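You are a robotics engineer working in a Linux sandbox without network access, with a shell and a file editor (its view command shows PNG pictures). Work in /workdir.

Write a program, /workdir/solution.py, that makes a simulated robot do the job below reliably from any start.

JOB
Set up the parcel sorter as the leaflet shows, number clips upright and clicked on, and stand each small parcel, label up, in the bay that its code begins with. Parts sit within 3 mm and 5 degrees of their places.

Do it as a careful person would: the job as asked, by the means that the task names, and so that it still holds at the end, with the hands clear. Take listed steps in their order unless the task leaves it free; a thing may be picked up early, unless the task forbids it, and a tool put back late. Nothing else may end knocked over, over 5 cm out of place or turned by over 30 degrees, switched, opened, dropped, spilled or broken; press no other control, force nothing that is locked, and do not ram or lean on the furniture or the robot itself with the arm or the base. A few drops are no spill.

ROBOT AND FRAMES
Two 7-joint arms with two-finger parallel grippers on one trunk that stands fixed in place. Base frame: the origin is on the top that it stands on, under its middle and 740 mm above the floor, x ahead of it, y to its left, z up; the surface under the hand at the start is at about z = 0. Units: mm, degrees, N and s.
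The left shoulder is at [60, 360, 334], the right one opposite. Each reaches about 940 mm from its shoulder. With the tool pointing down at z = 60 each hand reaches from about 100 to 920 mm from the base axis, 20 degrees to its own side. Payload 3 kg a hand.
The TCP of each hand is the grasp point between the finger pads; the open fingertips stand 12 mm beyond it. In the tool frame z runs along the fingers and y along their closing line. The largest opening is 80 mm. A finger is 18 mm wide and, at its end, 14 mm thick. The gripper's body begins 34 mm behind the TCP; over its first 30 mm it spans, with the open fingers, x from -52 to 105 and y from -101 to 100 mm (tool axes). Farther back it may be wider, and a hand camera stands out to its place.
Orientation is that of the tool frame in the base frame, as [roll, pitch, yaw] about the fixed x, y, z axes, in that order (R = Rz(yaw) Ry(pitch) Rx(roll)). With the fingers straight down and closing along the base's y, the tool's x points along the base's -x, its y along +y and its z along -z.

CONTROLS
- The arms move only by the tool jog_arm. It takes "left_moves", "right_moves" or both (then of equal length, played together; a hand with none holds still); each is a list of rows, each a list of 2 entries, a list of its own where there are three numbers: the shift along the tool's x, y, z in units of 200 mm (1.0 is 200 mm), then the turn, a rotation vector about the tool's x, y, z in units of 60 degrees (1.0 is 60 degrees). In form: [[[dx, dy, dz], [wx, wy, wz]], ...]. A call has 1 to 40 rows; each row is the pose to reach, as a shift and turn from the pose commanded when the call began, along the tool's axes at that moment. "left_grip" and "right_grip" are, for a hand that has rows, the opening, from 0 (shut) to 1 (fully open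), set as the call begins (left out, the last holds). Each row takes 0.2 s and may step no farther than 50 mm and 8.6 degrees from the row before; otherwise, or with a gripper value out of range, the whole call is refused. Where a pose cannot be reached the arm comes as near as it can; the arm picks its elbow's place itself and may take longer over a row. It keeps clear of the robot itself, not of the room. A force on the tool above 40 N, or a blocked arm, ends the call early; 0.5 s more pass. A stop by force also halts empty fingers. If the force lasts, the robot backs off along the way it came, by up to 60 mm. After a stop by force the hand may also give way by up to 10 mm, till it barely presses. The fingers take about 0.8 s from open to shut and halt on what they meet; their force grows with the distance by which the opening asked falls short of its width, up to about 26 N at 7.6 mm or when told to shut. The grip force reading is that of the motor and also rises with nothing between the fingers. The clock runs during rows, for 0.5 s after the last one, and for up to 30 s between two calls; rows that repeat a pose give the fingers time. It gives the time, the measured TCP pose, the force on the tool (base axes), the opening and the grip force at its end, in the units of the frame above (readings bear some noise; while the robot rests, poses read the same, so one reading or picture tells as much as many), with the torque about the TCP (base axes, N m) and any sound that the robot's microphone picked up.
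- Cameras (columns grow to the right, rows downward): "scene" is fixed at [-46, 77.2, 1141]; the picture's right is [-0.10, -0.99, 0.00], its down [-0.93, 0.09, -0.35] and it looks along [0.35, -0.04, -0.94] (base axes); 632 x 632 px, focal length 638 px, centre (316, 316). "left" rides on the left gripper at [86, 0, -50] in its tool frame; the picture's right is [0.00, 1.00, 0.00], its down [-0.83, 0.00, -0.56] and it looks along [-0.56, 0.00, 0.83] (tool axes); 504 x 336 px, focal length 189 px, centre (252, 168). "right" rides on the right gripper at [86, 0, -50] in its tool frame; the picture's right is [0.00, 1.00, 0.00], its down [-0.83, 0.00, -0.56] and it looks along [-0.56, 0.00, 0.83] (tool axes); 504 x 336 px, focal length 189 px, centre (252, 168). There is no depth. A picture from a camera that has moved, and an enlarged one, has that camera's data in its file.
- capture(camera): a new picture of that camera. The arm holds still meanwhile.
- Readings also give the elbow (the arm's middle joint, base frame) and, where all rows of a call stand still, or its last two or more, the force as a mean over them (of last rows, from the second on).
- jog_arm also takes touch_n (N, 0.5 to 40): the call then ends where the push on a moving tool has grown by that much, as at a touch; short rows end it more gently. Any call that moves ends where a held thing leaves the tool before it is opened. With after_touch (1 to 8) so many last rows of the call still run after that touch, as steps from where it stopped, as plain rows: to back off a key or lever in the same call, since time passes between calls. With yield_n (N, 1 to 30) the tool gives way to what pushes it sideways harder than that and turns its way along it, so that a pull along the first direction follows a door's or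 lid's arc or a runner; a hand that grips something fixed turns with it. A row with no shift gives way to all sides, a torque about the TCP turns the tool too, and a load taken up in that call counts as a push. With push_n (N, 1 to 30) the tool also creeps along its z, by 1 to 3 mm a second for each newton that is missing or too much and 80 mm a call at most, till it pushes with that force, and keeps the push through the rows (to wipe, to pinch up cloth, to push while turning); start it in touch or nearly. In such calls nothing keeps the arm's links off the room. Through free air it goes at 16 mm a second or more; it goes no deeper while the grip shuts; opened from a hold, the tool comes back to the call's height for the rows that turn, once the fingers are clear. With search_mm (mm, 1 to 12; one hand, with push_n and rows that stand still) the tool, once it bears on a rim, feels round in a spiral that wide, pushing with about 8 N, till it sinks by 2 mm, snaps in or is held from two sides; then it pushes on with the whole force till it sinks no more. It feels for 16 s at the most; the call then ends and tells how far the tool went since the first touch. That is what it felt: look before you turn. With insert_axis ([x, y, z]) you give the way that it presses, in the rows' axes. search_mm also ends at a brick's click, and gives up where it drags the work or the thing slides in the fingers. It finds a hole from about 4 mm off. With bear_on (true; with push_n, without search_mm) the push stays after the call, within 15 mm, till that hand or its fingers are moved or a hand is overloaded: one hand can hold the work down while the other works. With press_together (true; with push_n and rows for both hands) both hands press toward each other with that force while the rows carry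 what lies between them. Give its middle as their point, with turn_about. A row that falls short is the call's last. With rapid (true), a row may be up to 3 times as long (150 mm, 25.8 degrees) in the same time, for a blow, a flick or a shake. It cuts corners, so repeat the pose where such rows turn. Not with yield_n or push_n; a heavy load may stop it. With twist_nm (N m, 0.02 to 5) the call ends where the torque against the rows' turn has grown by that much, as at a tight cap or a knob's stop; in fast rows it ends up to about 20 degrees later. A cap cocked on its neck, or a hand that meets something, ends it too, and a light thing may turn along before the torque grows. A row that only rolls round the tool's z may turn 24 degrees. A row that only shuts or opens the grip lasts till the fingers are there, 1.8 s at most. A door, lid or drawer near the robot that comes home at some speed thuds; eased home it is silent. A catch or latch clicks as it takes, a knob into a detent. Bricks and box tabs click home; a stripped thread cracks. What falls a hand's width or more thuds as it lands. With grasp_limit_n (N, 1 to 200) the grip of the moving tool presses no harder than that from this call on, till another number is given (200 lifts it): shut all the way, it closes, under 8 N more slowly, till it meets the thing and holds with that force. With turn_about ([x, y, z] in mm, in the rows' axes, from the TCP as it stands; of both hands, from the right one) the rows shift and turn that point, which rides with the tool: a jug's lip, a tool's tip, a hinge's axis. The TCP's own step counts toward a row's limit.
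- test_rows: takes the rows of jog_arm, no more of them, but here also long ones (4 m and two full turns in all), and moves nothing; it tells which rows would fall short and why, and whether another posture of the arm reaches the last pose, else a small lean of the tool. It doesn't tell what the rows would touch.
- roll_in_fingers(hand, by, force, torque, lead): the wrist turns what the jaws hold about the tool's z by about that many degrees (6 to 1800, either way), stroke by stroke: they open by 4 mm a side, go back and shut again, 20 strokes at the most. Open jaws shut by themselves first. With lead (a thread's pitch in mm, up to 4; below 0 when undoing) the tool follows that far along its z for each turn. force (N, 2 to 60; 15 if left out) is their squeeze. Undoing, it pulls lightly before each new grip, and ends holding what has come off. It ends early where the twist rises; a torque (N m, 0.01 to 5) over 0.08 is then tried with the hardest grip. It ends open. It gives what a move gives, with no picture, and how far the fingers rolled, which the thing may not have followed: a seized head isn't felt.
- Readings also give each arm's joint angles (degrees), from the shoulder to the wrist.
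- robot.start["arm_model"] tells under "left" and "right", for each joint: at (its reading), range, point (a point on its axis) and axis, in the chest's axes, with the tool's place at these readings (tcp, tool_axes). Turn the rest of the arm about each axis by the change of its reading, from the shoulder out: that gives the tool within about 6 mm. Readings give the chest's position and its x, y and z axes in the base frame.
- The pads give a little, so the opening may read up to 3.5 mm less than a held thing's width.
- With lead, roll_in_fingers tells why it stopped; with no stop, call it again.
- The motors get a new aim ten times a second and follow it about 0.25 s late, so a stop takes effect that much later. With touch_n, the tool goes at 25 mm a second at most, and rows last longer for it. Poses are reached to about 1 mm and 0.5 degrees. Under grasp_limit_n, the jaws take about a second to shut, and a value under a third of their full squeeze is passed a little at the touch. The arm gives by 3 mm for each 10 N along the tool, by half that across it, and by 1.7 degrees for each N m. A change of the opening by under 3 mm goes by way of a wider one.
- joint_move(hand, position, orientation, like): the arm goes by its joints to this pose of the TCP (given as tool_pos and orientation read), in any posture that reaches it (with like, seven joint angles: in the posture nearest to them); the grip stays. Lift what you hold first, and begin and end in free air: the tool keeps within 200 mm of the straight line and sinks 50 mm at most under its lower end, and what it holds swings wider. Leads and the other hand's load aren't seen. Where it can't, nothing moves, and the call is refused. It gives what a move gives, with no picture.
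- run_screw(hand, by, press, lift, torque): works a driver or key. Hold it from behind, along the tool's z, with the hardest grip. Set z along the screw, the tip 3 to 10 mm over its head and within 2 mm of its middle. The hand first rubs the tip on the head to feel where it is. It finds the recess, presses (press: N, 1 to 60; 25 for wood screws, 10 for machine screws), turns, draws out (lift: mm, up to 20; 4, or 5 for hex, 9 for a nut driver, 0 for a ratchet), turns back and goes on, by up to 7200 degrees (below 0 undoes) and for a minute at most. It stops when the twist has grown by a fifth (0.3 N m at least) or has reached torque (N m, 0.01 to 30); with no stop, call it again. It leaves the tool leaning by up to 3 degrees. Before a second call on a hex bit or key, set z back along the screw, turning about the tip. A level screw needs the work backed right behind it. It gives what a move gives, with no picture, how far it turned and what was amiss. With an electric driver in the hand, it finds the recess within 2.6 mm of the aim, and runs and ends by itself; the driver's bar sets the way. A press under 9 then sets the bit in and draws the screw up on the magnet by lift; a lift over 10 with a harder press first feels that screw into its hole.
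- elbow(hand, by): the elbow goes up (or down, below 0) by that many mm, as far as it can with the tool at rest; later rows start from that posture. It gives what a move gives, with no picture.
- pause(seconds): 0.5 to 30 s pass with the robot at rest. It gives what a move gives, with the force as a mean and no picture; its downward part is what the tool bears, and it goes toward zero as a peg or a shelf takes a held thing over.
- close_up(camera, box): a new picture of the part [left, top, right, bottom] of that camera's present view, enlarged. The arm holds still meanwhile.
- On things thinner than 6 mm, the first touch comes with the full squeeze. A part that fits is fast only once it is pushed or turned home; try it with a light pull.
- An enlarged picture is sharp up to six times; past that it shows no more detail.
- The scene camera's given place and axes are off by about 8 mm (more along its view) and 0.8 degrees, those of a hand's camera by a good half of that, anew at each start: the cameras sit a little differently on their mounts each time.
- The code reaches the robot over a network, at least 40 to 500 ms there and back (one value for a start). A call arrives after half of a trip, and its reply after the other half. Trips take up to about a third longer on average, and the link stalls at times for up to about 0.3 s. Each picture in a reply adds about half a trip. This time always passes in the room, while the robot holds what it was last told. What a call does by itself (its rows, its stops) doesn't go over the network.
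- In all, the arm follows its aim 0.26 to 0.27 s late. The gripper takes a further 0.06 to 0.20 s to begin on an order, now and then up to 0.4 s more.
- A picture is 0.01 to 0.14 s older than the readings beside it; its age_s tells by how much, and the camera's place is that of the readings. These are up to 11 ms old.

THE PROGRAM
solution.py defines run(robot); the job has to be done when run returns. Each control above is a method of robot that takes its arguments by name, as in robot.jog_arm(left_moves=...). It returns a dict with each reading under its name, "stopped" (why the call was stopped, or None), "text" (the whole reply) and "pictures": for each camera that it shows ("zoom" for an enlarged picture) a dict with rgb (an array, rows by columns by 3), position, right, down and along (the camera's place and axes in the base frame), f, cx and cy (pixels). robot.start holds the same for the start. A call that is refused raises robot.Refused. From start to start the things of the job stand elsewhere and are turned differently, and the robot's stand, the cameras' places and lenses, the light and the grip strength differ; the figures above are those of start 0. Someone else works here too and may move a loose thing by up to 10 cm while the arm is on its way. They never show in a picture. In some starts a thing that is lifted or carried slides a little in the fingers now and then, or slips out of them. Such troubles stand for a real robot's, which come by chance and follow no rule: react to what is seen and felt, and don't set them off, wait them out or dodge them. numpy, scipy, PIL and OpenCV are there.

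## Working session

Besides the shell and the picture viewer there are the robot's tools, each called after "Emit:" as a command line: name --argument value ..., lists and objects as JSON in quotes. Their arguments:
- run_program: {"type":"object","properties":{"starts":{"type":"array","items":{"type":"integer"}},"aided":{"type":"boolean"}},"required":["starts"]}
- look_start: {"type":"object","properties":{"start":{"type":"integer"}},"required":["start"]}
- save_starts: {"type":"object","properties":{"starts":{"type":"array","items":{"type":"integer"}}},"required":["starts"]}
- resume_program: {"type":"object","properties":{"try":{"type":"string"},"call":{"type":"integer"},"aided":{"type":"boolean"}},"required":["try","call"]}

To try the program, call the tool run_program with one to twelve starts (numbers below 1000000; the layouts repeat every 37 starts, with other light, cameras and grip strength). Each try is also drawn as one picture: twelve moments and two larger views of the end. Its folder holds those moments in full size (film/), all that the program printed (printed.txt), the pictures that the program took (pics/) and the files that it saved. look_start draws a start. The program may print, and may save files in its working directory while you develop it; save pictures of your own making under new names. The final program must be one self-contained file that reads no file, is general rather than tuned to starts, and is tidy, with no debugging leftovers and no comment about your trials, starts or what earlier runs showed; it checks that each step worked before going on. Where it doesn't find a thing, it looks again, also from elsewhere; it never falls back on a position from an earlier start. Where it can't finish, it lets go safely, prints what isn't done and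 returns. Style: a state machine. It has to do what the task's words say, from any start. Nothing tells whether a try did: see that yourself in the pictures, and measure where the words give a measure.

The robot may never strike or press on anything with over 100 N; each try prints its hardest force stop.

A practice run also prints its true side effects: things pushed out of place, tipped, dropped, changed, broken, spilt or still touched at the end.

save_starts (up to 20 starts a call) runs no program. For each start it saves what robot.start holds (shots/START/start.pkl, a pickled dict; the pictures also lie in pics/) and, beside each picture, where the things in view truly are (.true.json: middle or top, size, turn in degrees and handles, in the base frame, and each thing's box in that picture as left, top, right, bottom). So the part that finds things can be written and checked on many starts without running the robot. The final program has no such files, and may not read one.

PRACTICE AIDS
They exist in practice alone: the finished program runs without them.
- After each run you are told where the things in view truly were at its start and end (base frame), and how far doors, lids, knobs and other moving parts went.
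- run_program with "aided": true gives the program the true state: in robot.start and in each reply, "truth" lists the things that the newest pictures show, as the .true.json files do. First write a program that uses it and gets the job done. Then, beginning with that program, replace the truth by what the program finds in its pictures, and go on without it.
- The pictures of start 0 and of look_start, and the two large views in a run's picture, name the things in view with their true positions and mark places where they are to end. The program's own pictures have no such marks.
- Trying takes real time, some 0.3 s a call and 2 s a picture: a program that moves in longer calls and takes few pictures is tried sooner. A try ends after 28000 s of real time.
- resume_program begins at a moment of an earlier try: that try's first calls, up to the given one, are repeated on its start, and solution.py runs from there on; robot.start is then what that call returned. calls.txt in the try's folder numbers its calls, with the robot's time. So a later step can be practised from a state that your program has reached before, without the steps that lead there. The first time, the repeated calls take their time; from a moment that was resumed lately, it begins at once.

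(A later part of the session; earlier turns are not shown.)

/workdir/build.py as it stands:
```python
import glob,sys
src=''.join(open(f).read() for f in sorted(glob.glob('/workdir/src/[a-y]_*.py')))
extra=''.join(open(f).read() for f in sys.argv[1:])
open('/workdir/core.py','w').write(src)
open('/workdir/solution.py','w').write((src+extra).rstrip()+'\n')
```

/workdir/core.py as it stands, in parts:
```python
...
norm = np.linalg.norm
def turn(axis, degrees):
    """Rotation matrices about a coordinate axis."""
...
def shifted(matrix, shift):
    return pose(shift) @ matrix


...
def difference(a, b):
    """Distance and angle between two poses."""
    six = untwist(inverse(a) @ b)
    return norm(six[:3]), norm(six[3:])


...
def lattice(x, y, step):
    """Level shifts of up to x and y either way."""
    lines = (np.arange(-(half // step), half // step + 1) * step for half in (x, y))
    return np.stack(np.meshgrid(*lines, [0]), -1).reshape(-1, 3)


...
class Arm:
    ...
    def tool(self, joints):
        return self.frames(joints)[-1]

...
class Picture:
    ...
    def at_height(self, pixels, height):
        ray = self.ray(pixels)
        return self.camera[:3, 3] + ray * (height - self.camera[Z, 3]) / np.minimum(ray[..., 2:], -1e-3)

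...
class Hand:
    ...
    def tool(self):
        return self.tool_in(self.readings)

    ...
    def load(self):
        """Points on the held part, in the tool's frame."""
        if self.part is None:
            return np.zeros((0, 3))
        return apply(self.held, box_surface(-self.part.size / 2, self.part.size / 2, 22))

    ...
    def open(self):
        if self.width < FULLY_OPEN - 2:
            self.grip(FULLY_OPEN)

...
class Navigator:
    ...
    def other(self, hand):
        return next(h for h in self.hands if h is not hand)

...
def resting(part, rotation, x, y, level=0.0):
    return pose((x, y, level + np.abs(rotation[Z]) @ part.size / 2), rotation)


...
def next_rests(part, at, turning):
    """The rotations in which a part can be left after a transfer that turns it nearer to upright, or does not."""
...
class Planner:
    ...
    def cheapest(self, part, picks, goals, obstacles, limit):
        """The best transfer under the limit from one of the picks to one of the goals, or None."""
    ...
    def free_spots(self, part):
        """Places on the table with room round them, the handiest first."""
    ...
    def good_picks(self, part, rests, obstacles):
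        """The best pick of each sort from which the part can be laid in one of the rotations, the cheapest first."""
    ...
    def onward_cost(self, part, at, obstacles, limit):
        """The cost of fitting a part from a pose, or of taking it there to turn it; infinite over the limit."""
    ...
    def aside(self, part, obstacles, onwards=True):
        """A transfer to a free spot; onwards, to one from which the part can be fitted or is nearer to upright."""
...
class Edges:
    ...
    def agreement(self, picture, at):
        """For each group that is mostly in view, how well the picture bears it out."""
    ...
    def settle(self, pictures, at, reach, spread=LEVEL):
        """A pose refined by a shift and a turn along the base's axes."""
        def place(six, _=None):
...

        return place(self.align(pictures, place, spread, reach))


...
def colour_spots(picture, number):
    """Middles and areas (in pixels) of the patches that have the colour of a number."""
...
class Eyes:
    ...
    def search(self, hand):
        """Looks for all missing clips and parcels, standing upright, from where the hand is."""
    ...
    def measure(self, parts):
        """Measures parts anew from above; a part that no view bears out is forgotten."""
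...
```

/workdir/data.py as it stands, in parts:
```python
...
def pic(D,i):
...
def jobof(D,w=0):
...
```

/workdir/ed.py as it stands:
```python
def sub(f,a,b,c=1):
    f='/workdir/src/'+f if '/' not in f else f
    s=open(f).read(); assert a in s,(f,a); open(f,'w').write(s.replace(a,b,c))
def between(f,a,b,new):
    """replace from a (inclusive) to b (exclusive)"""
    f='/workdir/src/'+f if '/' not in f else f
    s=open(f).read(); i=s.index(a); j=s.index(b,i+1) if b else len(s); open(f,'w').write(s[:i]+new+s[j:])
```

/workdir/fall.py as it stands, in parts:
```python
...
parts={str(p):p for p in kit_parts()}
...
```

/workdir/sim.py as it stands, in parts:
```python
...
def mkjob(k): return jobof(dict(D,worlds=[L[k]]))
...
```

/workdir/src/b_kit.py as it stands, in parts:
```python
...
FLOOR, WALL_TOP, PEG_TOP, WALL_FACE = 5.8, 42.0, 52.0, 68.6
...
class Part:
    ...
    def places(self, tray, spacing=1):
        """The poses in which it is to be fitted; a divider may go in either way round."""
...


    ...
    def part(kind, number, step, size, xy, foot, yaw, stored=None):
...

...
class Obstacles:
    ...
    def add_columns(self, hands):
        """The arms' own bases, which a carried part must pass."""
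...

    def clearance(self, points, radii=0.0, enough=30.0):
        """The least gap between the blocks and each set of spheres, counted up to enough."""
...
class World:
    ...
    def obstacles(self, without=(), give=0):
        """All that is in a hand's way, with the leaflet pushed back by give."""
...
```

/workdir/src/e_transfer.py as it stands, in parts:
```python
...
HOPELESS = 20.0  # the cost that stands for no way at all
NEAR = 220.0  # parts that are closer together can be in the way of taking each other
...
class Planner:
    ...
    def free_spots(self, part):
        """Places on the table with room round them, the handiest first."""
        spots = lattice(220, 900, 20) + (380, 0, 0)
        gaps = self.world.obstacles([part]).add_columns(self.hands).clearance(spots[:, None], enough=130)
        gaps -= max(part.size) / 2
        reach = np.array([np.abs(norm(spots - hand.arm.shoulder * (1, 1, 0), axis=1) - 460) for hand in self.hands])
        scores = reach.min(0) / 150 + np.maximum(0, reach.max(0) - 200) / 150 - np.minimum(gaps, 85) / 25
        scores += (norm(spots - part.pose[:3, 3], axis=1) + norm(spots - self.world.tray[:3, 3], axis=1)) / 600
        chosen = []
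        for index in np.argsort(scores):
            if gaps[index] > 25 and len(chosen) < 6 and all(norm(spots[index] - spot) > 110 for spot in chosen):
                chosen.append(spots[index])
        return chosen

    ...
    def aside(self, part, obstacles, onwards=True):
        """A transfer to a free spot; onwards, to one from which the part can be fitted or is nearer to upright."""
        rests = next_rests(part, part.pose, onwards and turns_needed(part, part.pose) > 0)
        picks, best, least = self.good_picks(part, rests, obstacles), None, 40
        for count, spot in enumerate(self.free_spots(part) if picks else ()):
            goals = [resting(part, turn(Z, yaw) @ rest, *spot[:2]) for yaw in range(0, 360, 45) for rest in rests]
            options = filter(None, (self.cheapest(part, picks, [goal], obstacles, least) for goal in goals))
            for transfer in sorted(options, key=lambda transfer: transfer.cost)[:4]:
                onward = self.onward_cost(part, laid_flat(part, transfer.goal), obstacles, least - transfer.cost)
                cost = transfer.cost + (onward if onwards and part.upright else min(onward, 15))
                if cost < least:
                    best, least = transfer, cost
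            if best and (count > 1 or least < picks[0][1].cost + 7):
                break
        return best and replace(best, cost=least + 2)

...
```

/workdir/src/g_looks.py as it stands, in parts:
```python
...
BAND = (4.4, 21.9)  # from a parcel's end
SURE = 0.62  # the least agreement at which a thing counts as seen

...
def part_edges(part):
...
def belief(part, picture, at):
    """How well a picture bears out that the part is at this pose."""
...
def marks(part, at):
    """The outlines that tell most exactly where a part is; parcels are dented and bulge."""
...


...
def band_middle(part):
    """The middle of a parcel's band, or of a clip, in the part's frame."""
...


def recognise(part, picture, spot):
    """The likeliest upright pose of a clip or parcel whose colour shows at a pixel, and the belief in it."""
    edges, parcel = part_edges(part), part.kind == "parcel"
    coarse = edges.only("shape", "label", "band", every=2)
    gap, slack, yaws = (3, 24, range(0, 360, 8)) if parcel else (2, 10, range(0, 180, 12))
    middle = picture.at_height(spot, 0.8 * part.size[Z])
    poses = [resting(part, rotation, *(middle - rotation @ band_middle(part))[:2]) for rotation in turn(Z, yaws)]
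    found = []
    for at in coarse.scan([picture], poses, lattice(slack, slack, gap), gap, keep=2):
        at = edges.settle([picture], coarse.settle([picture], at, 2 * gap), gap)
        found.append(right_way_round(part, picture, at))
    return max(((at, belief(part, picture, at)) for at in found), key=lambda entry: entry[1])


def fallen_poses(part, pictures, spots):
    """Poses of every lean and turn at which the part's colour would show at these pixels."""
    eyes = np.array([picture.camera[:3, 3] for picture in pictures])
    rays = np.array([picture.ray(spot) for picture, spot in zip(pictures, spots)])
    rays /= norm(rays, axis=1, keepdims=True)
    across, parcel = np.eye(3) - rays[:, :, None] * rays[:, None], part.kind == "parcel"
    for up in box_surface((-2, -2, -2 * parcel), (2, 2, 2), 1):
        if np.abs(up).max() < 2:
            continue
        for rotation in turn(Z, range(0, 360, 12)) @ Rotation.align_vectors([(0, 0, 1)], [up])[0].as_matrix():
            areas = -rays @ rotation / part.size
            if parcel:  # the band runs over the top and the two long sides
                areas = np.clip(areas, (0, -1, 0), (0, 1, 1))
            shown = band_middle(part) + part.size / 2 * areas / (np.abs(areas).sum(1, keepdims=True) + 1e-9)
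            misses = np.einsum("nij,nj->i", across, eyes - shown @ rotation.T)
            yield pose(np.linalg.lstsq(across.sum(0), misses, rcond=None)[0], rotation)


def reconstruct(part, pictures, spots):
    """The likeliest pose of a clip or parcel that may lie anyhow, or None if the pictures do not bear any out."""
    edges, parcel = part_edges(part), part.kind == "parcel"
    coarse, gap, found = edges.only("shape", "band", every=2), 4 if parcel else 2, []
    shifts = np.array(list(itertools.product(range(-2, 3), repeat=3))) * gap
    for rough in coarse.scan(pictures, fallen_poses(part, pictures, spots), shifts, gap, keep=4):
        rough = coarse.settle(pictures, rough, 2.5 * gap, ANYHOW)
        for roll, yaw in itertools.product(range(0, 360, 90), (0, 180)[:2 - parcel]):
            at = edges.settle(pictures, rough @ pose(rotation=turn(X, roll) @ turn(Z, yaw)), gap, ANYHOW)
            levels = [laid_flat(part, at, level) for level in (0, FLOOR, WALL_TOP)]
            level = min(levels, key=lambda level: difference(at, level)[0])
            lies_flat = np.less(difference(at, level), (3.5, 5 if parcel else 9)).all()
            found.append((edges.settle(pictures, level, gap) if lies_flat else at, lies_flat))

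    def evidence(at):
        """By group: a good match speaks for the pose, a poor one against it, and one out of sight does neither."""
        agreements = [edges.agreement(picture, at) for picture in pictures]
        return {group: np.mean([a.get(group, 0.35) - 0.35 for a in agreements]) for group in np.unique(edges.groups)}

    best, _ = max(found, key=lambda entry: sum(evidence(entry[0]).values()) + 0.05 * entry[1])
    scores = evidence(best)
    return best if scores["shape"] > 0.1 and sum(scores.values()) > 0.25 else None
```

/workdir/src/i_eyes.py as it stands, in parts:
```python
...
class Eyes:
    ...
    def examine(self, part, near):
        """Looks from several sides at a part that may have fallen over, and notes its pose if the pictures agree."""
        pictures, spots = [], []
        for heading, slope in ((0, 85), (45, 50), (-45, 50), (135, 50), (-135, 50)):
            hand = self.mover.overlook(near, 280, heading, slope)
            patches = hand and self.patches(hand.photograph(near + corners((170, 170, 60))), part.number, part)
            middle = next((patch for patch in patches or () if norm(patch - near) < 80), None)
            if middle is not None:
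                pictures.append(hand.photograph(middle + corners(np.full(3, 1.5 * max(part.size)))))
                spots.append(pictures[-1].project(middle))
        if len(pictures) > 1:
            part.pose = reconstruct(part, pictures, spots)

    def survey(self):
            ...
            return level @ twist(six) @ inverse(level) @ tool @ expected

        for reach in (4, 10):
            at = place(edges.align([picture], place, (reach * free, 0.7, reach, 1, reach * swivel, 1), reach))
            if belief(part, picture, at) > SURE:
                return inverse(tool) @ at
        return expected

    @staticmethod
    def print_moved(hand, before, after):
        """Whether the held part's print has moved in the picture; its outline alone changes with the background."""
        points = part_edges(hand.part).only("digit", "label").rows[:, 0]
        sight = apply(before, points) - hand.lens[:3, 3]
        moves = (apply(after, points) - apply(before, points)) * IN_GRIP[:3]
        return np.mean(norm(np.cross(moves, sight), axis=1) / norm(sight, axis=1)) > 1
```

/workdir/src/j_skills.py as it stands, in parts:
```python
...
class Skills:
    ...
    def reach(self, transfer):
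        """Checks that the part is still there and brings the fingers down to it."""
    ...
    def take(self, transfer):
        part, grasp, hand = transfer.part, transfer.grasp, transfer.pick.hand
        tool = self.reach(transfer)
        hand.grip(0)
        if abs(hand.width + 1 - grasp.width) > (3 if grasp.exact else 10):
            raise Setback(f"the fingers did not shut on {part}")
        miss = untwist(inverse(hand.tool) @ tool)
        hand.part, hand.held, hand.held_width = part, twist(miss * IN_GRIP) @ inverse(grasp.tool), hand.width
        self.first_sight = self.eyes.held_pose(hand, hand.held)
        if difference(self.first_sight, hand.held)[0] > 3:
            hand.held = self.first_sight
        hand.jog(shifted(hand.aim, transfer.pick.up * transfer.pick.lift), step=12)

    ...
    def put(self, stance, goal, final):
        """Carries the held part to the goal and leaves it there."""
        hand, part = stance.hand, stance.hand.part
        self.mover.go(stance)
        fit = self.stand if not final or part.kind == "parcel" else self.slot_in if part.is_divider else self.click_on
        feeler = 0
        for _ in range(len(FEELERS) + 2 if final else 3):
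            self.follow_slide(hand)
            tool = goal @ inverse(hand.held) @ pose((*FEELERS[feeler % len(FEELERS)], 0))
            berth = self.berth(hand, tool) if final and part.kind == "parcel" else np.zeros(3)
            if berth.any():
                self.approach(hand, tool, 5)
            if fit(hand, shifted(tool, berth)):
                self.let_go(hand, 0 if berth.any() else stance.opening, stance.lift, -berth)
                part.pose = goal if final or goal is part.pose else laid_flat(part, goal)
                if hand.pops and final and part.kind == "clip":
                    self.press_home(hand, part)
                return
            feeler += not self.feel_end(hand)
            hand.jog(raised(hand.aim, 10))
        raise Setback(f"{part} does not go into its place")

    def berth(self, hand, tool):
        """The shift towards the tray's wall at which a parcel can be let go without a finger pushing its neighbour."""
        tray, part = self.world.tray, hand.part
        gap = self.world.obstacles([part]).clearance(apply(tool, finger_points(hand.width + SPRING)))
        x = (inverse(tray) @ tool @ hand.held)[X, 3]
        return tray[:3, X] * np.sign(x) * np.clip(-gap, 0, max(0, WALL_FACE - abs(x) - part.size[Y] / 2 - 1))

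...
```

View /workdir/v/a.png

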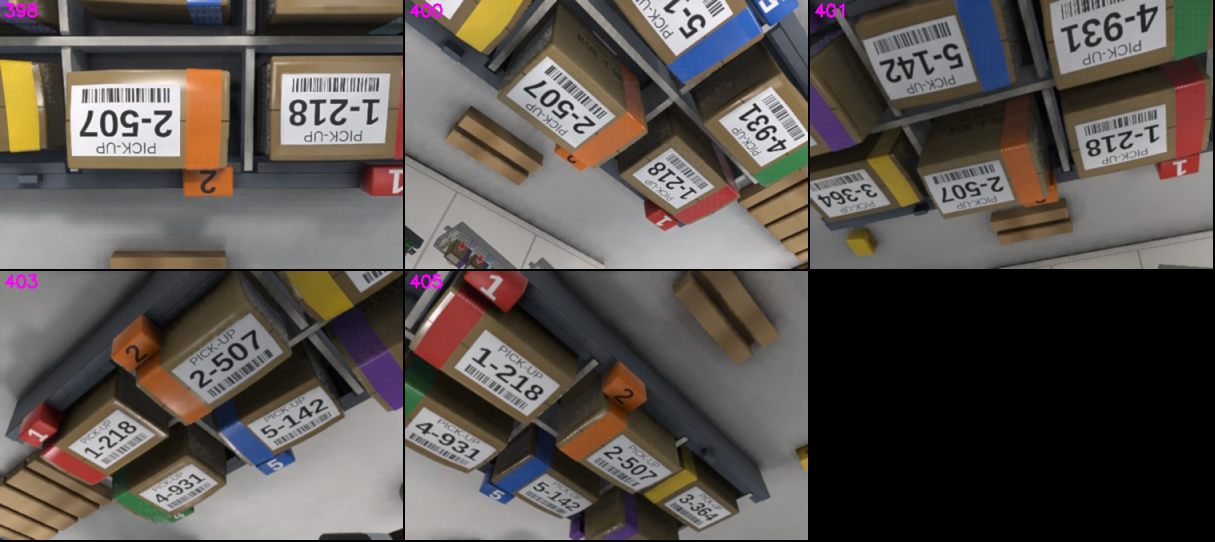

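```bash
cd /workdir && cat > t3.py <<'E'
from sim import *
job=jobof(load('044_start201')) if 0 else mkjob(16); W=job.world; P=job.planner
for p in W.parts:
    if p.is_divider: p.pose=p.places(W.tray)[0]; p.done=True
p=[x for x in W.parts if str(x)=='clip 4'][0]
p.pose=resting(p,turn(Z,90)@turn(X,-90),440,-100); O=W.obstacles([p])
rests=next_rests(p,p.pose,True); print(len(rests), P.onward_cost(p,p.pose,O,40))
picks=P.good_picks(p,rests,O)
for g,s in picks: print(g.tool[:3,3],Rotation.from_matrix(g.tool[:3,:3]).as_euler('xyz',degrees=True).round(),s.hand.name,s.cost)
print(P.free_spots(p))
for spot in P.free_spots(p):
    T=P.cheapest(p,picks,[resting(p,turn(Z,y)@r,*spot[:2]) for y in range(0,360,45) for r in rests],O,40); print(spot,T and T.cost)
print(P.aside(p,O) and 1)
E
python build.py; python t3.py;  grep -A14 -m2 -E "^plan clip 4 -> T\(clip 4 right" runs/044_start201/trace.txt | grep -v "^  #" | cut -c1-200
```

```text
4 4.0010246907823
[  0.  -10.5   0. ] [180. -75.  90.] left 4.0010246907823
[  0.  -10.5   0. ] [180. -75.  90.] right 4.032659562251562
[array([160, -80,   0]), array([160, 120,   0]), array([ 440, -100,    0]), array([440, 180,   0]), array([ 580, -240,    0]), array([420, 340,   0])]
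[160 -80   0] None
[160 120   0] None
[ 440 -100    0] None
[440 180   0] None
[ 580 -240    0] None
[420 340   0] 7.569314067022615
1
plan clip 4 -> T(clip 4 right grasp P[ 0. -7.  0.][-90. -90.   0.] cost 7.8 pick 1.0 open 46 put 0.2 open 36 goal P[ 440.  -100.     8.5][-90.   0.  90.]) cpu0.6
confirm right clip 4 -> True cpu0.0
    truth number clip [197.0, 204.0, 9.0] -113.0 90 err [ 0.4 -0.3 -0.5] off place [-66.1 -36.7 -43. ]
held_pose right P[-0.7  0.   7.2][90.  0. 90.] -> P[-1.4  0.1  7.9][89.1  0.2 90. ] cpu0.0
    truth number clip [197.0, 204.0, 9.0] -113.0 90 err [-0.3 -0.3 -1.2] TRUE slide [-0.5 -0.3 -0.5] seen [-0.6  0.1  0.7 -0.2 -0.9  0. ]
take T(clip 4 right grasp P[ 0. -7.  0.][-90. -90.   0.] cost 7.8 pick 1.0 open 46 put 0.2 open 36 goal P[ 440.  -100.     8.5][-90.   0.  90.]) -> None cpu0.1
--
plan clip 4 -> T(clip 4 right grasp P[ 0. -7.  0.][-90. -90.   0.] cost 6.7 pick 0.5 open 46 put 0.2 open 36 goal P[ 440.  -100.     8.5][-90.   0.  90.]) cpu0.6
confirm right clip 4 -> True cpu0.0
    truth number clip [441.0, -100.0, 9.0] 90.0 90 err [-0.6  0.9 -0.5] off place [238.1 207.1 -43. ]
held_pose right P[0.1 0.  7. ][90.  0. 90.] -> P[0.1 0.  7. ][90.  0. 90.] cpu0.0
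    truth number clip [440.0, -99.0, 9.0] 90.0 90 err [ 0.4 -0.5 -0.5] TRUE slide [ 0.4  0.5 -0.5] seen [ 0.  0.  0.  0. -0.  0.]
take T(clip 4 right grasp P[ 0. -7.  0.][-90. -90.   0.] cost 6.7 pick 0.5 open 46 put 0.2 open 36 goal P[ 440.  -100.     8.5][-90.   0.  90.]) -> None cpu0.1
```

```bash
cd /workdir && cat > e.py <<'E'
from ed import *
f='e_transfer.py'
sub(f,'''        """Places on the table with room round them, the handiest first."""
        spots = lattice(220, 900, 20) + (380, 0, 0)
        gaps = self.world.obstacles([part]).add_columns(self.hands).clearance(spots[:, None], enough=130)
''','''        """Places on the table with room round them, the handiest first; a part that is to be turned needs more."""
        spots = lattice(260, 900, 20) + (420, 0, 0)
        gaps = self.world.obstacles([part]).add_columns(self.hands).clearance(spots[:, None], enough=200)
''')
sub(f,'''        scores = reach.min(0) / 150 + np.maximum(0, reach.max(0) - 200) / 150 - np.minimum(gaps, 85) / 25
''','''        scores = reach.min(0) / 150 + np.maximum(0, reach.max(0) - 200) / 150
        scores -= np.minimum(gaps, 85) / 25 if part.upright else np.minimum(gaps, 130) / 12
''')
sub(f,'''            if best and (count > 1 or least < picks[0][1].cost + 7):''','''            if best and (least < picks[0][1].cost + (7 if count < 2 else 15)):''')
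sub('j_skills.py','(3 if grasp.exact else 10)','(3 if grasp.exact else 12)')
sub('j_skills.py','''            if fit(hand, shifted(tool, berth)):
''','''            if fit(hand, shifted(tool, berth)) or (feeler and not final and self.bears(hand, tool)):
''')
sub('j_skills.py','''    def berth(self''','''    @staticmethod
    def bears(hand, tool):
        """Whether a part that came down too early has only slid in the fingers, so that it can be left there."""
        return not hand.part.is_divider and hand.tool[Z, 3] - tool[Z, 3] < max(hand.part.size) / 2

    def berth(self''')
f='g_looks.py'
sub(f,'''def recognise(part, picture, spot):''','''def recognise(part, picture, spot, level=0.0):''')
sub(f,'''    middle = picture.at_height(spot, 0.8 * part.size[Z])
    poses = [resting(part, rotation, *(middle - rotation @ band_middle(part))[:2]) for rotation in turn(Z, yaws)]
''','''    middle = picture.at_height(spot, level + 0.8 * part.size[Z])
    poses = [resting(part, rotation, *(middle - rotation @ band_middle(part))[:2], level) for rotation in turn(Z, yaws)]
''')
sub(f,'''def fallen_poses(part''','''def still_upright(part, pictures, spots):
    """The pose of a clip or parcel that most pictures show standing on the table or the tray, or None."""
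    def support(at):
        return np.median([belief(part, picture, at) * ("digit" in part_edges(part).agreement(picture, at))
                          for picture in pictures])

    rough = [recognise(part, pictures[0], spots[0], level)[0] for level in LEVELS]
    best = max((marks(part, at).settle(pictures, at, 4) for at in rough), key=support)
    return best if support(best) > SURE + 0.08 else None


def fallen_poses(part''')
sub(f,'for level in (0, FLOOR, WALL_TOP)]','for level in LEVELS]')
sub(f,'''SURE = 0.62''','''LEVELS = (0, FLOOR, WALL_TOP)  # on which a part can lie flat
SURE = 0.62''')
sub('i_eyes.py','''            part.pose = reconstruct(part, pictures, spots)
''','''            part.pose = still_upright(part, pictures, spots)
            if part.pose is None:
                part.pose = reconstruct(part, pictures, spots)
''')
E
python e.py; python build.py; python t3.py; cat fall.py
```

```text
4 4.0010246907823
[  0.  -10.5   0. ] [180. -75.  90.] left 4.0010246907823
[  0.  -10.5   0. ] [180. -75.  90.] right 4.032659562251562
[array([ 400, -620,    0]), array([ 300, -560,    0]), array([ 600, -540,    0]), array([ 300, -680,    0]), array([ 180, -600,    0]), array([ 520, -640,    0])]
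[ 400 -620    0] 4.903161677515904
[ 300 -560    0] 4.905993789449506
[ 600 -540    0] 5.5703938424016854
[ 300 -680    0] 4.958449313097621
[ 180 -600    0] 5.007167431800914
[ 520 -640    0] 5.063388285983719
1
from data import *
import re,sys,time
def groups(pat):
    G=[]
    for d in sorted(glob.glob(pat)):
        D=load(d); cur=None
        for l in open(d+'/trace.txt'):
            if l.startswith('PRINT EXAMINE'):
                m=re.match(r'PRINT EXAMINE (\w+ \d) (.*)',l); T=eval(m[2]); cur=(m[1],T,[]) if len(T)==1 else None
            elif cur and 'close_up' in l: cur[2].append(D['pics'][int(re.search(r'pic(\d+)',l)[1])])
            elif cur and l.startswith('PRINT GOT'): G.append((d[5:8]+d[-3:],cur[0],cur[1][0],cur[2])); cur=None
    return G
def P(q):
    q=dict(q); q['rgb']=cv2.imdecode(q['rgb'],1); p=mk(q,q['mount'],q['balance']); p.q=q; return p
parts={str(p):p for p in kit_parts()}
def solve(g):
    d,n,t,Q=g; part=parts[n]; near=np.array(t['centre']); pics=[];spots=[]
    for p in map(P,Q):
        close=[s for s in colour_spots(p,part.number) if norm(s[0]-p.project(near))<60*p.scale(pose(near))]
        if close: pics.append(p); spots.append(max(close,key=lambda s:s[1])[0])
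    t0=time.time(); at=reconstruct(part,pics,spots) if len(pics)>1 else None; sc=0
    s='%s %s %s tilt %d views %d/%d '%(d,n,t['centre'],t['tilt'],len(pics),len(Q))
    if at is not None:
        A=[part_edges(part).agreement(p,at) for p in pics]
        s+='err %s tilt %.0f sc %.2f '%((at[:3,3]-near).round(1),np.degrees(np.arccos(at[2,2])),sc)+' '.join('%s:%s'%(k[0],','.join('%d'%(a[k]*10) if k in a else '-' for a in A)) for k in('shape','band','digit','label') if any(k in a for a in A))
    return s+' %ds'%(time.time()-t0),at
if __name__=='__main__':
    import multiprocessing as mp
    G=groups(sys.argv[1]); pickle.dump(G,open('falls.pkl','wb'))
    sel=[int(a) for a in sys.argv[2:]] or range(len(G))
    with mp.Pool(2) as pool: R=pool.map(solve,[G[i] for i in sel])
    for i,(s,_) in zip(sel,R): print(i,s)
    pickle.dump(dict(zip(sel,[r[1] for r in R])),open('fallfit.pkl','wb'))
```

```bash
cd /workdir && cat > fall2.py <<'E'
import os; os.environ['OMP_NUM_THREADS']=os.environ['OPENBLAS_NUM_THREADS']='1'
from fall import *
def groups(pat):
    for d in sorted(glob.glob(pat)):
        D=load(d); cur=[]; last=None
        for l in open(d+'/trace.txt'):
            if 'close_up' in l:
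                i=int(re.search(r'pic(\d+)',l)[1])
                if last==i-1: cur.append(i)
                last=i
            else:
                last=None
                if l.startswith('examine') and len(cur)>1: yield d[5:8]+d[-3:],' '.join(l.split()[1:3]),cur,[D['pics'][i] for i in cur]
                if not l.startswith(('  #','WIND')): cur=[]
def solve(g):
    d,n,I,Q=g; part=parts[n]; pics=list(map(P,Q)); spots=[min([s[0] for s in colour_spots(p,part.number) if s[1]>100] or [p.size/2],key=lambda s:norm(s-p.size/2)) for p in pics]
    at=still_upright(part,pics,spots); how='U'
    if at is None and len(sys.argv)>2: at=reconstruct(part,pics,spots); how='R'
    near=pics[0].at_height(spots[0],30) if at is None else at[:3,3]
    t=min((t for t in Q[0]['truth'] if part.kind in t['name']),key=lambda t:norm(near-t['centre']))
    return '%s %s %s truth %s tilt %d -> '%(d,n,I,t['centre'],t['tilt'])+('None' if at is None else '%s err %s tilt %.0f'%(how,(at[:3,3]-t['centre']).round(1),np.degrees(np.arccos(min(1,at[2,2])))))
if __name__=='__main__':
    import multiprocessing as mp
    with mp.Pool(2) as pool:
        for s in pool.imap(solve,groups(sys.argv[1])): print(s)
E
python fall2.py 'runs/044*' all
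```

```text
044201 clip 4 [138, 140, 142, 144, 146] truth [197.0, 204.0, 9.0] tilt 90 -> R err [ 0.3  0.1 -0.5] tilt 90
044201 clip 2 [257, 259, 261, 263, 265] truth [436.0, 168.0, 10.0] tilt 0 -> U err [-0.   0.1 -0. ] tilt 0
044201 parcel 2 [287, 289, 291, 293, 295] truth [525.0, -363.0, 36.0] tilt 0 -> U err [0.4 0.3 0. ] tilt 0
044201 parcel 3 [306, 308, 310, 312, 314] truth [285.0, -103.0, 72.0] tilt 60 -> R err [ 0.3 -0.3 -0.3] tilt 61
044201 parcel 5 [336, 338, 340, 342, 344] truth [268.0, -95.0, 35.0] tilt 0 -> U err [ 0.7 -0.5 -0.2] tilt 0
044201 parcel 6 [355, 357, 359, 361, 363] truth [277.0, -270.0, 38.0] tilt 0 -> U err [ 0.6 -0.6  0. ] tilt 0
044204 clip 3 [58, 60, 62, 64, 66] truth [449.0, -130.0, 9.0] tilt 90 -> R err [ 0.3  0.7 -0.5] tilt 90
044204 parcel 1 [177, 179, 181, 183, 185] truth [399.0, -180.0, 27.0] tilt 90 -> R err [ 0.5  0.9 -0.5] tilt 90
044204 parcel 1 [198, 200, 202, 204, 206] truth [361.0, -180.0, 27.0] tilt 90 -> R err [ 0.5  0.3 -0.5] tilt 90
044204 parcel 4 [235, 237, 240, 242] truth [276.0, 79.0, 79.0] tilt 37 -> R err [ 0.4 -0.8 -0.2] tilt 37
044204 parcel 6 [259, 261, 263, 265, 267] truth [161.0, -195.0, 25.0] tilt 90 -> R err [0.6 0.7 0. ] tilt 90
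044214 clip 3 [54, 56, 58, 60, 62] truth [472.0, 158.0, 9.0] tilt 90 -> R err [ 0.3  0.4 -0.5] tilt 90
044214 clip 4 [159, 161, 163, 165, 167] truth [222.0, 242.0, 10.0] tilt 180 -> R err [ 0.8  0.3 -0. ] tilt 180
044214 clip 6 [260, 262, 264, 266, 268] truth [388.0, 188.0, 52.0] tilt 0 -> R err [ 17.9  89.3 -42. ] tilt 180
044214 clip 6 [282, 284, 286, 288, 290] truth [388.0, 188.0, 52.0] tilt 0 -> U err [138.5 198.5 -42. ] tilt 0
044214 parcel 3 [309, 311, 313, 315, 317] truth [315.0, -70.0, 70.0] tilt 0 -> U err [ 0.2  0.2 -0.5] tilt 0
044214 parcel 4 [333, 335] truth [507.0, -59.0, 34.0] tilt 180 -> R err [-0.8  0.5  0. ] tilt 180
044214 parcel 6 [366, 368, 370, 372, 374] truth [282.0, -55.0, 61.0] tilt 30 -> R err [-0.1 -0.6  0.3] tilt 30
044214 parcel 2 [398, 400, 403, 405] truth [354.0, 52.0, 42.0] tilt 0 -> U err [ 0.   0.6 -0.2] tilt 0
044214 parcel 2 [437, 439, 442, 444] truth [354.0, 52.0, 42.0] tilt 0 -> U err [ 0.   0.7 -0.2] tilt 0
044214 parcel 2 [471, 473, 476, 478] truth [354.0, 52.0, 42.0] tilt 0 -> U err [ 0.2  0.8 -0.2] tilt 0
044214 parcel 5 [493, 495, 497, 499, 501] truth [270.0, 56.0, 35.0] tilt 0 -> U err [ 0.6  0.2 -0.2] tilt 0
044214 parcel 5 [510, 512, 514, 516, 518] truth [270.0, 56.0, 35.0] tilt 0 -> U err [ 0.5  0.  -0.2] tilt 0
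044214 parcel 5 [528, 530, 532, 534, 536] truth [270.0, 56.0, 35.0] tilt 0 -> U err [ 0.4  0.1 -0.2] tilt 0
```

```bash
cd /workdir && cat > e.py <<'E'
from ed import *
f='e_transfer.py'
between(f,'''        """A transfer of a loose part that is in the way''','''        for group in [[other]''','''        """A transfer of a part that is in the way at a site, if that is worth it; if needed, even of a fitted parcel."""
        now = measure(self.world.obstacles([part]))
        needed = needed or now >= HOPELESS
        movable = [other for other in self.world.parts if not (other is part or other.is_divider or other.pose is None)
                   and (not other.done or (needed and other.kind == "parcel"))]
        near = sorted((other for other in movable if difference(other.pose, site)[0] < NEAR),
                      key=lambda other: (other.done, difference(other.pose, site)[0]))
''')
E
python e.py; python build.py; timeout 570 python sim.py > sim5.txt; cut -c1-330 sim5.txt
```

```text
0 [7s] C4(538,347) l7+2; P5(145,-34)>(520,-260) r4+1; P6(192,-350)push>(195,-240) r9+9
1 [7s] C5(425,196)>(520,400) l7+1; P5(127,39)>(500,-260) r4+0
2 [7s] P6(275,-346)>(580,340) l2+0; P4(115,-50)>(440,260) l4+0
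3 [7s] C3(664,396)>(500,400) l9+1; C4(560,481)>(460,40) l0+2
4 [3s] L0(465,55) r3+0 g26; C4(562,335) l5+3
5 [71s] C5(427,-366)~>(460,-40) r6+1; P2(530,-702) r5+4; P3(86,-563) r8+4; P4(397,-683)>(520,-20) r0+0; P5(326,-575)>(520,-20) r2+0; P5(520,-20) l2+9; P6(30,-705) r7+3
6 [26s] L0(465,55) r3+0 g12; C3(414,112)~>(380,-300) l9+3; P1(221,-458)push>(301,-382) r5+5; P3(212,-238)push>(239,-215) l4+4; P6(56,-172)push>(125,-170) r13+13
7 [8s] C3(422,81)~>(500,460) l8+0; P3(190,-271)push>(135,-175) l9+9
8 [9s] L0(465,105) r4+0 g12; P4(266,-239) l3+6; P6(203,-338)push>(254,-435) l6+6
9 [16s] C3(141,245)~>(500,-280) r14+1; C4(413,436)>(460,40) l1+2; P5(314,-237) r4+4; P6(181,-264)push>(136,-163) l5+5
10 [8s] C3(430,153)~>(500,420) l6+0; C5(99,192) r8+0; P5(148,-183)>(520,-240) l7+0
11 [7s] L0(465,55) r3+0 g12; P6(215,-432)push>(282,-412) r8+8
12 [21s] C3(87,199) l11+1; C5(416,236)~>(500,480) l7+0; P3(107,-131)>(520,-280) l4+1
13 [19s] C4(412,-156) l13+0; C3(126,39) l7+1; C5(120,93) l8+0; P3(152,-567)>(520,240) r4+0; P4(243,-420)push>(352,-434) r6+6; P5(408,-577) r3+6; P6(534,-444) r3+5
14 [12s] L0(465,105) r3+0 g12; C3(75,156) r8+0; C4(457,491) l0+10; P1(210,-387)>(340,-380) l5+1; P6(97,-233)push>(195,-282) r10+10; P6(195,-282) l8+2
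15 [4s] L0(465,-44) r3+0 g26; P1(236,-496) r8+0
16 [13s] L0(467,6) r3+0 g26; C4(588,311) l9+2; C6(420,119)~>(520,360) l8+0; P6(217,-371)push>(256,-475) l6+6
17 [14s] C5(183,264) r8+1; C4(414,243)~>(520,-280) l11+3; P5(204,-270)>(440,-180) l3+0
18 [15s] C4(427,-156) l9+0; C1(76,63) r9+1; C5(429,-195)~>(480,140) r6+0; P3(519,-534) r1+8; P4(195,-470)>(520,100) r9+0; P5(402,-528)>(520,100) r0+0; P6(207,-596)>(520,100) r4+0
19 [7s] L0(466,56) r3+0 g12; C4(462,266) r7+1 g12; P3(107,-153)>(520,400) l4+0
20 [16s] C5(418,-189)>(480,140) r5+0; C6(496,-239)~>(480,120) r5+0; P3(189,-499) r9+3; P5(340,-505)>(520,140) r2+0; P6(187,-687)>(520,140) r1+0
21 [128s] L0(465,-444) r6+3; C5(508,-205)>(480,-100) l0+0 g12; C5(480,-100) r5+4; C6(427,-347) r8+2; P4(526,-691)>(520,-80) r0+0; P5(59,-619)>(240,-780) r6+0; P5(240,-780) r2+13
22 [27s] C1(455,-90) l6+2; C3(364,-265) l9+0; C5(575,52)~>(440,100) l11+0; P3(271,-579)>(480,160) r3+0; P4(169,-483)>(460,160) r7+1; P5(523,-490)>(460,140) r4+0 g26; P6(33,-547) r9+6
23 [6s] P6(195,-288)push>(156,-185) l4+4
24 [7s] P5(92,-195)push>(137,-142) l12+12; P6(225,-448) r9+1
25 [25s] C4(431,-351)>(480,120) r3+1; C6(484,-35) r5+3; P4(581,-579)>(520,100) r0+0; P5(366,-605)>(440,-60) r0+0
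26 [7s] S4(245,402) l8+1; C3(452,200) r6+2; C4(369,108)>(420,-60) r5+0; P3(101,71) l9+1
27 [8s] P3(52,-172)push>(81,-108) l7+7; P6(209,-426) r8+0
28 [30s] P4(413,-368)>(480,180) r1+0; C3(148,-70)>(160,140) r6+1; C4(481,73) r2+0 g26; shut; P5(422,-219)>(480,-20) l4+0; P3(249,-399) r8+3; P6(110,-476)push>(211,-433) r8+8; P6(211,-433) r9+3
29 [2s] 
30 [28s] S4(245,402) l8+2; C1(622,380)~>(540,380) l5+1; C2(135,170) r11+0; P1(5,-234)push>(39,-232) r9+9; P1(39,-232)push>(74,-230) r15+15; FAIL P1(74,-230); P3(32,-133) l10+0; P6(232,-380)>(500,-300) r9+1
31 [20s] P6(304,-329)>(600,320) l0+0; C1(551,188)~>(460,140) l6+0 g26; C4(172,-92)~>(480,-160) l8+0; FAIL C5(131,262); P5(127,-179) l6+4
32 [141s] C2(136,-235)~>(160,-60) l9+1; C4(426,-297) r8+2; C5(398,-107)>(440,-40) l0+0; P3(124,-514)>(440,-40) r12+0; P4(416,-615) r4+6; P5(430,-810)>(500,-20) r0+0; P5(500,-20) l2+9; P6(127,-681)>(520,80) r2+0
33 [66s] L0(465,-445) r6+4; C3(413,-274) r10+1; C5(541,-64) r5+4; P4(366,-918)>(520,-100) r0+0; P5(399,-665) r2+13
34 [23s] C3(416,361) l6+2; C4(521,550) l6+7; P4(112,60) r4+5; P5(71,-188)push>(105,-193) l13+13; P5(105,-193)push>(159,-237) r18+18; P5(159,-237)>(440,-180) l9+0
35 [84s] L0(465,-445) r6+4; C4(167,-504)>(440,-160) r17+0; C5(493,-58) r5+4; P3(45,-611)>(520,-100) r5+0; P4(410,-710)>(520,-100) r0+0; P5(547,-798) r1+13
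36 [32s] C4(300,530)push>(409,531) l11+11; C4(409,531)>(480,520) l0+0; C5(550,430) l1+8; P4(204,-187)>(340,-320) l0+0
```

```bash
cd /workdir && python build.py dev_log.py
```

```text
(no output)
```

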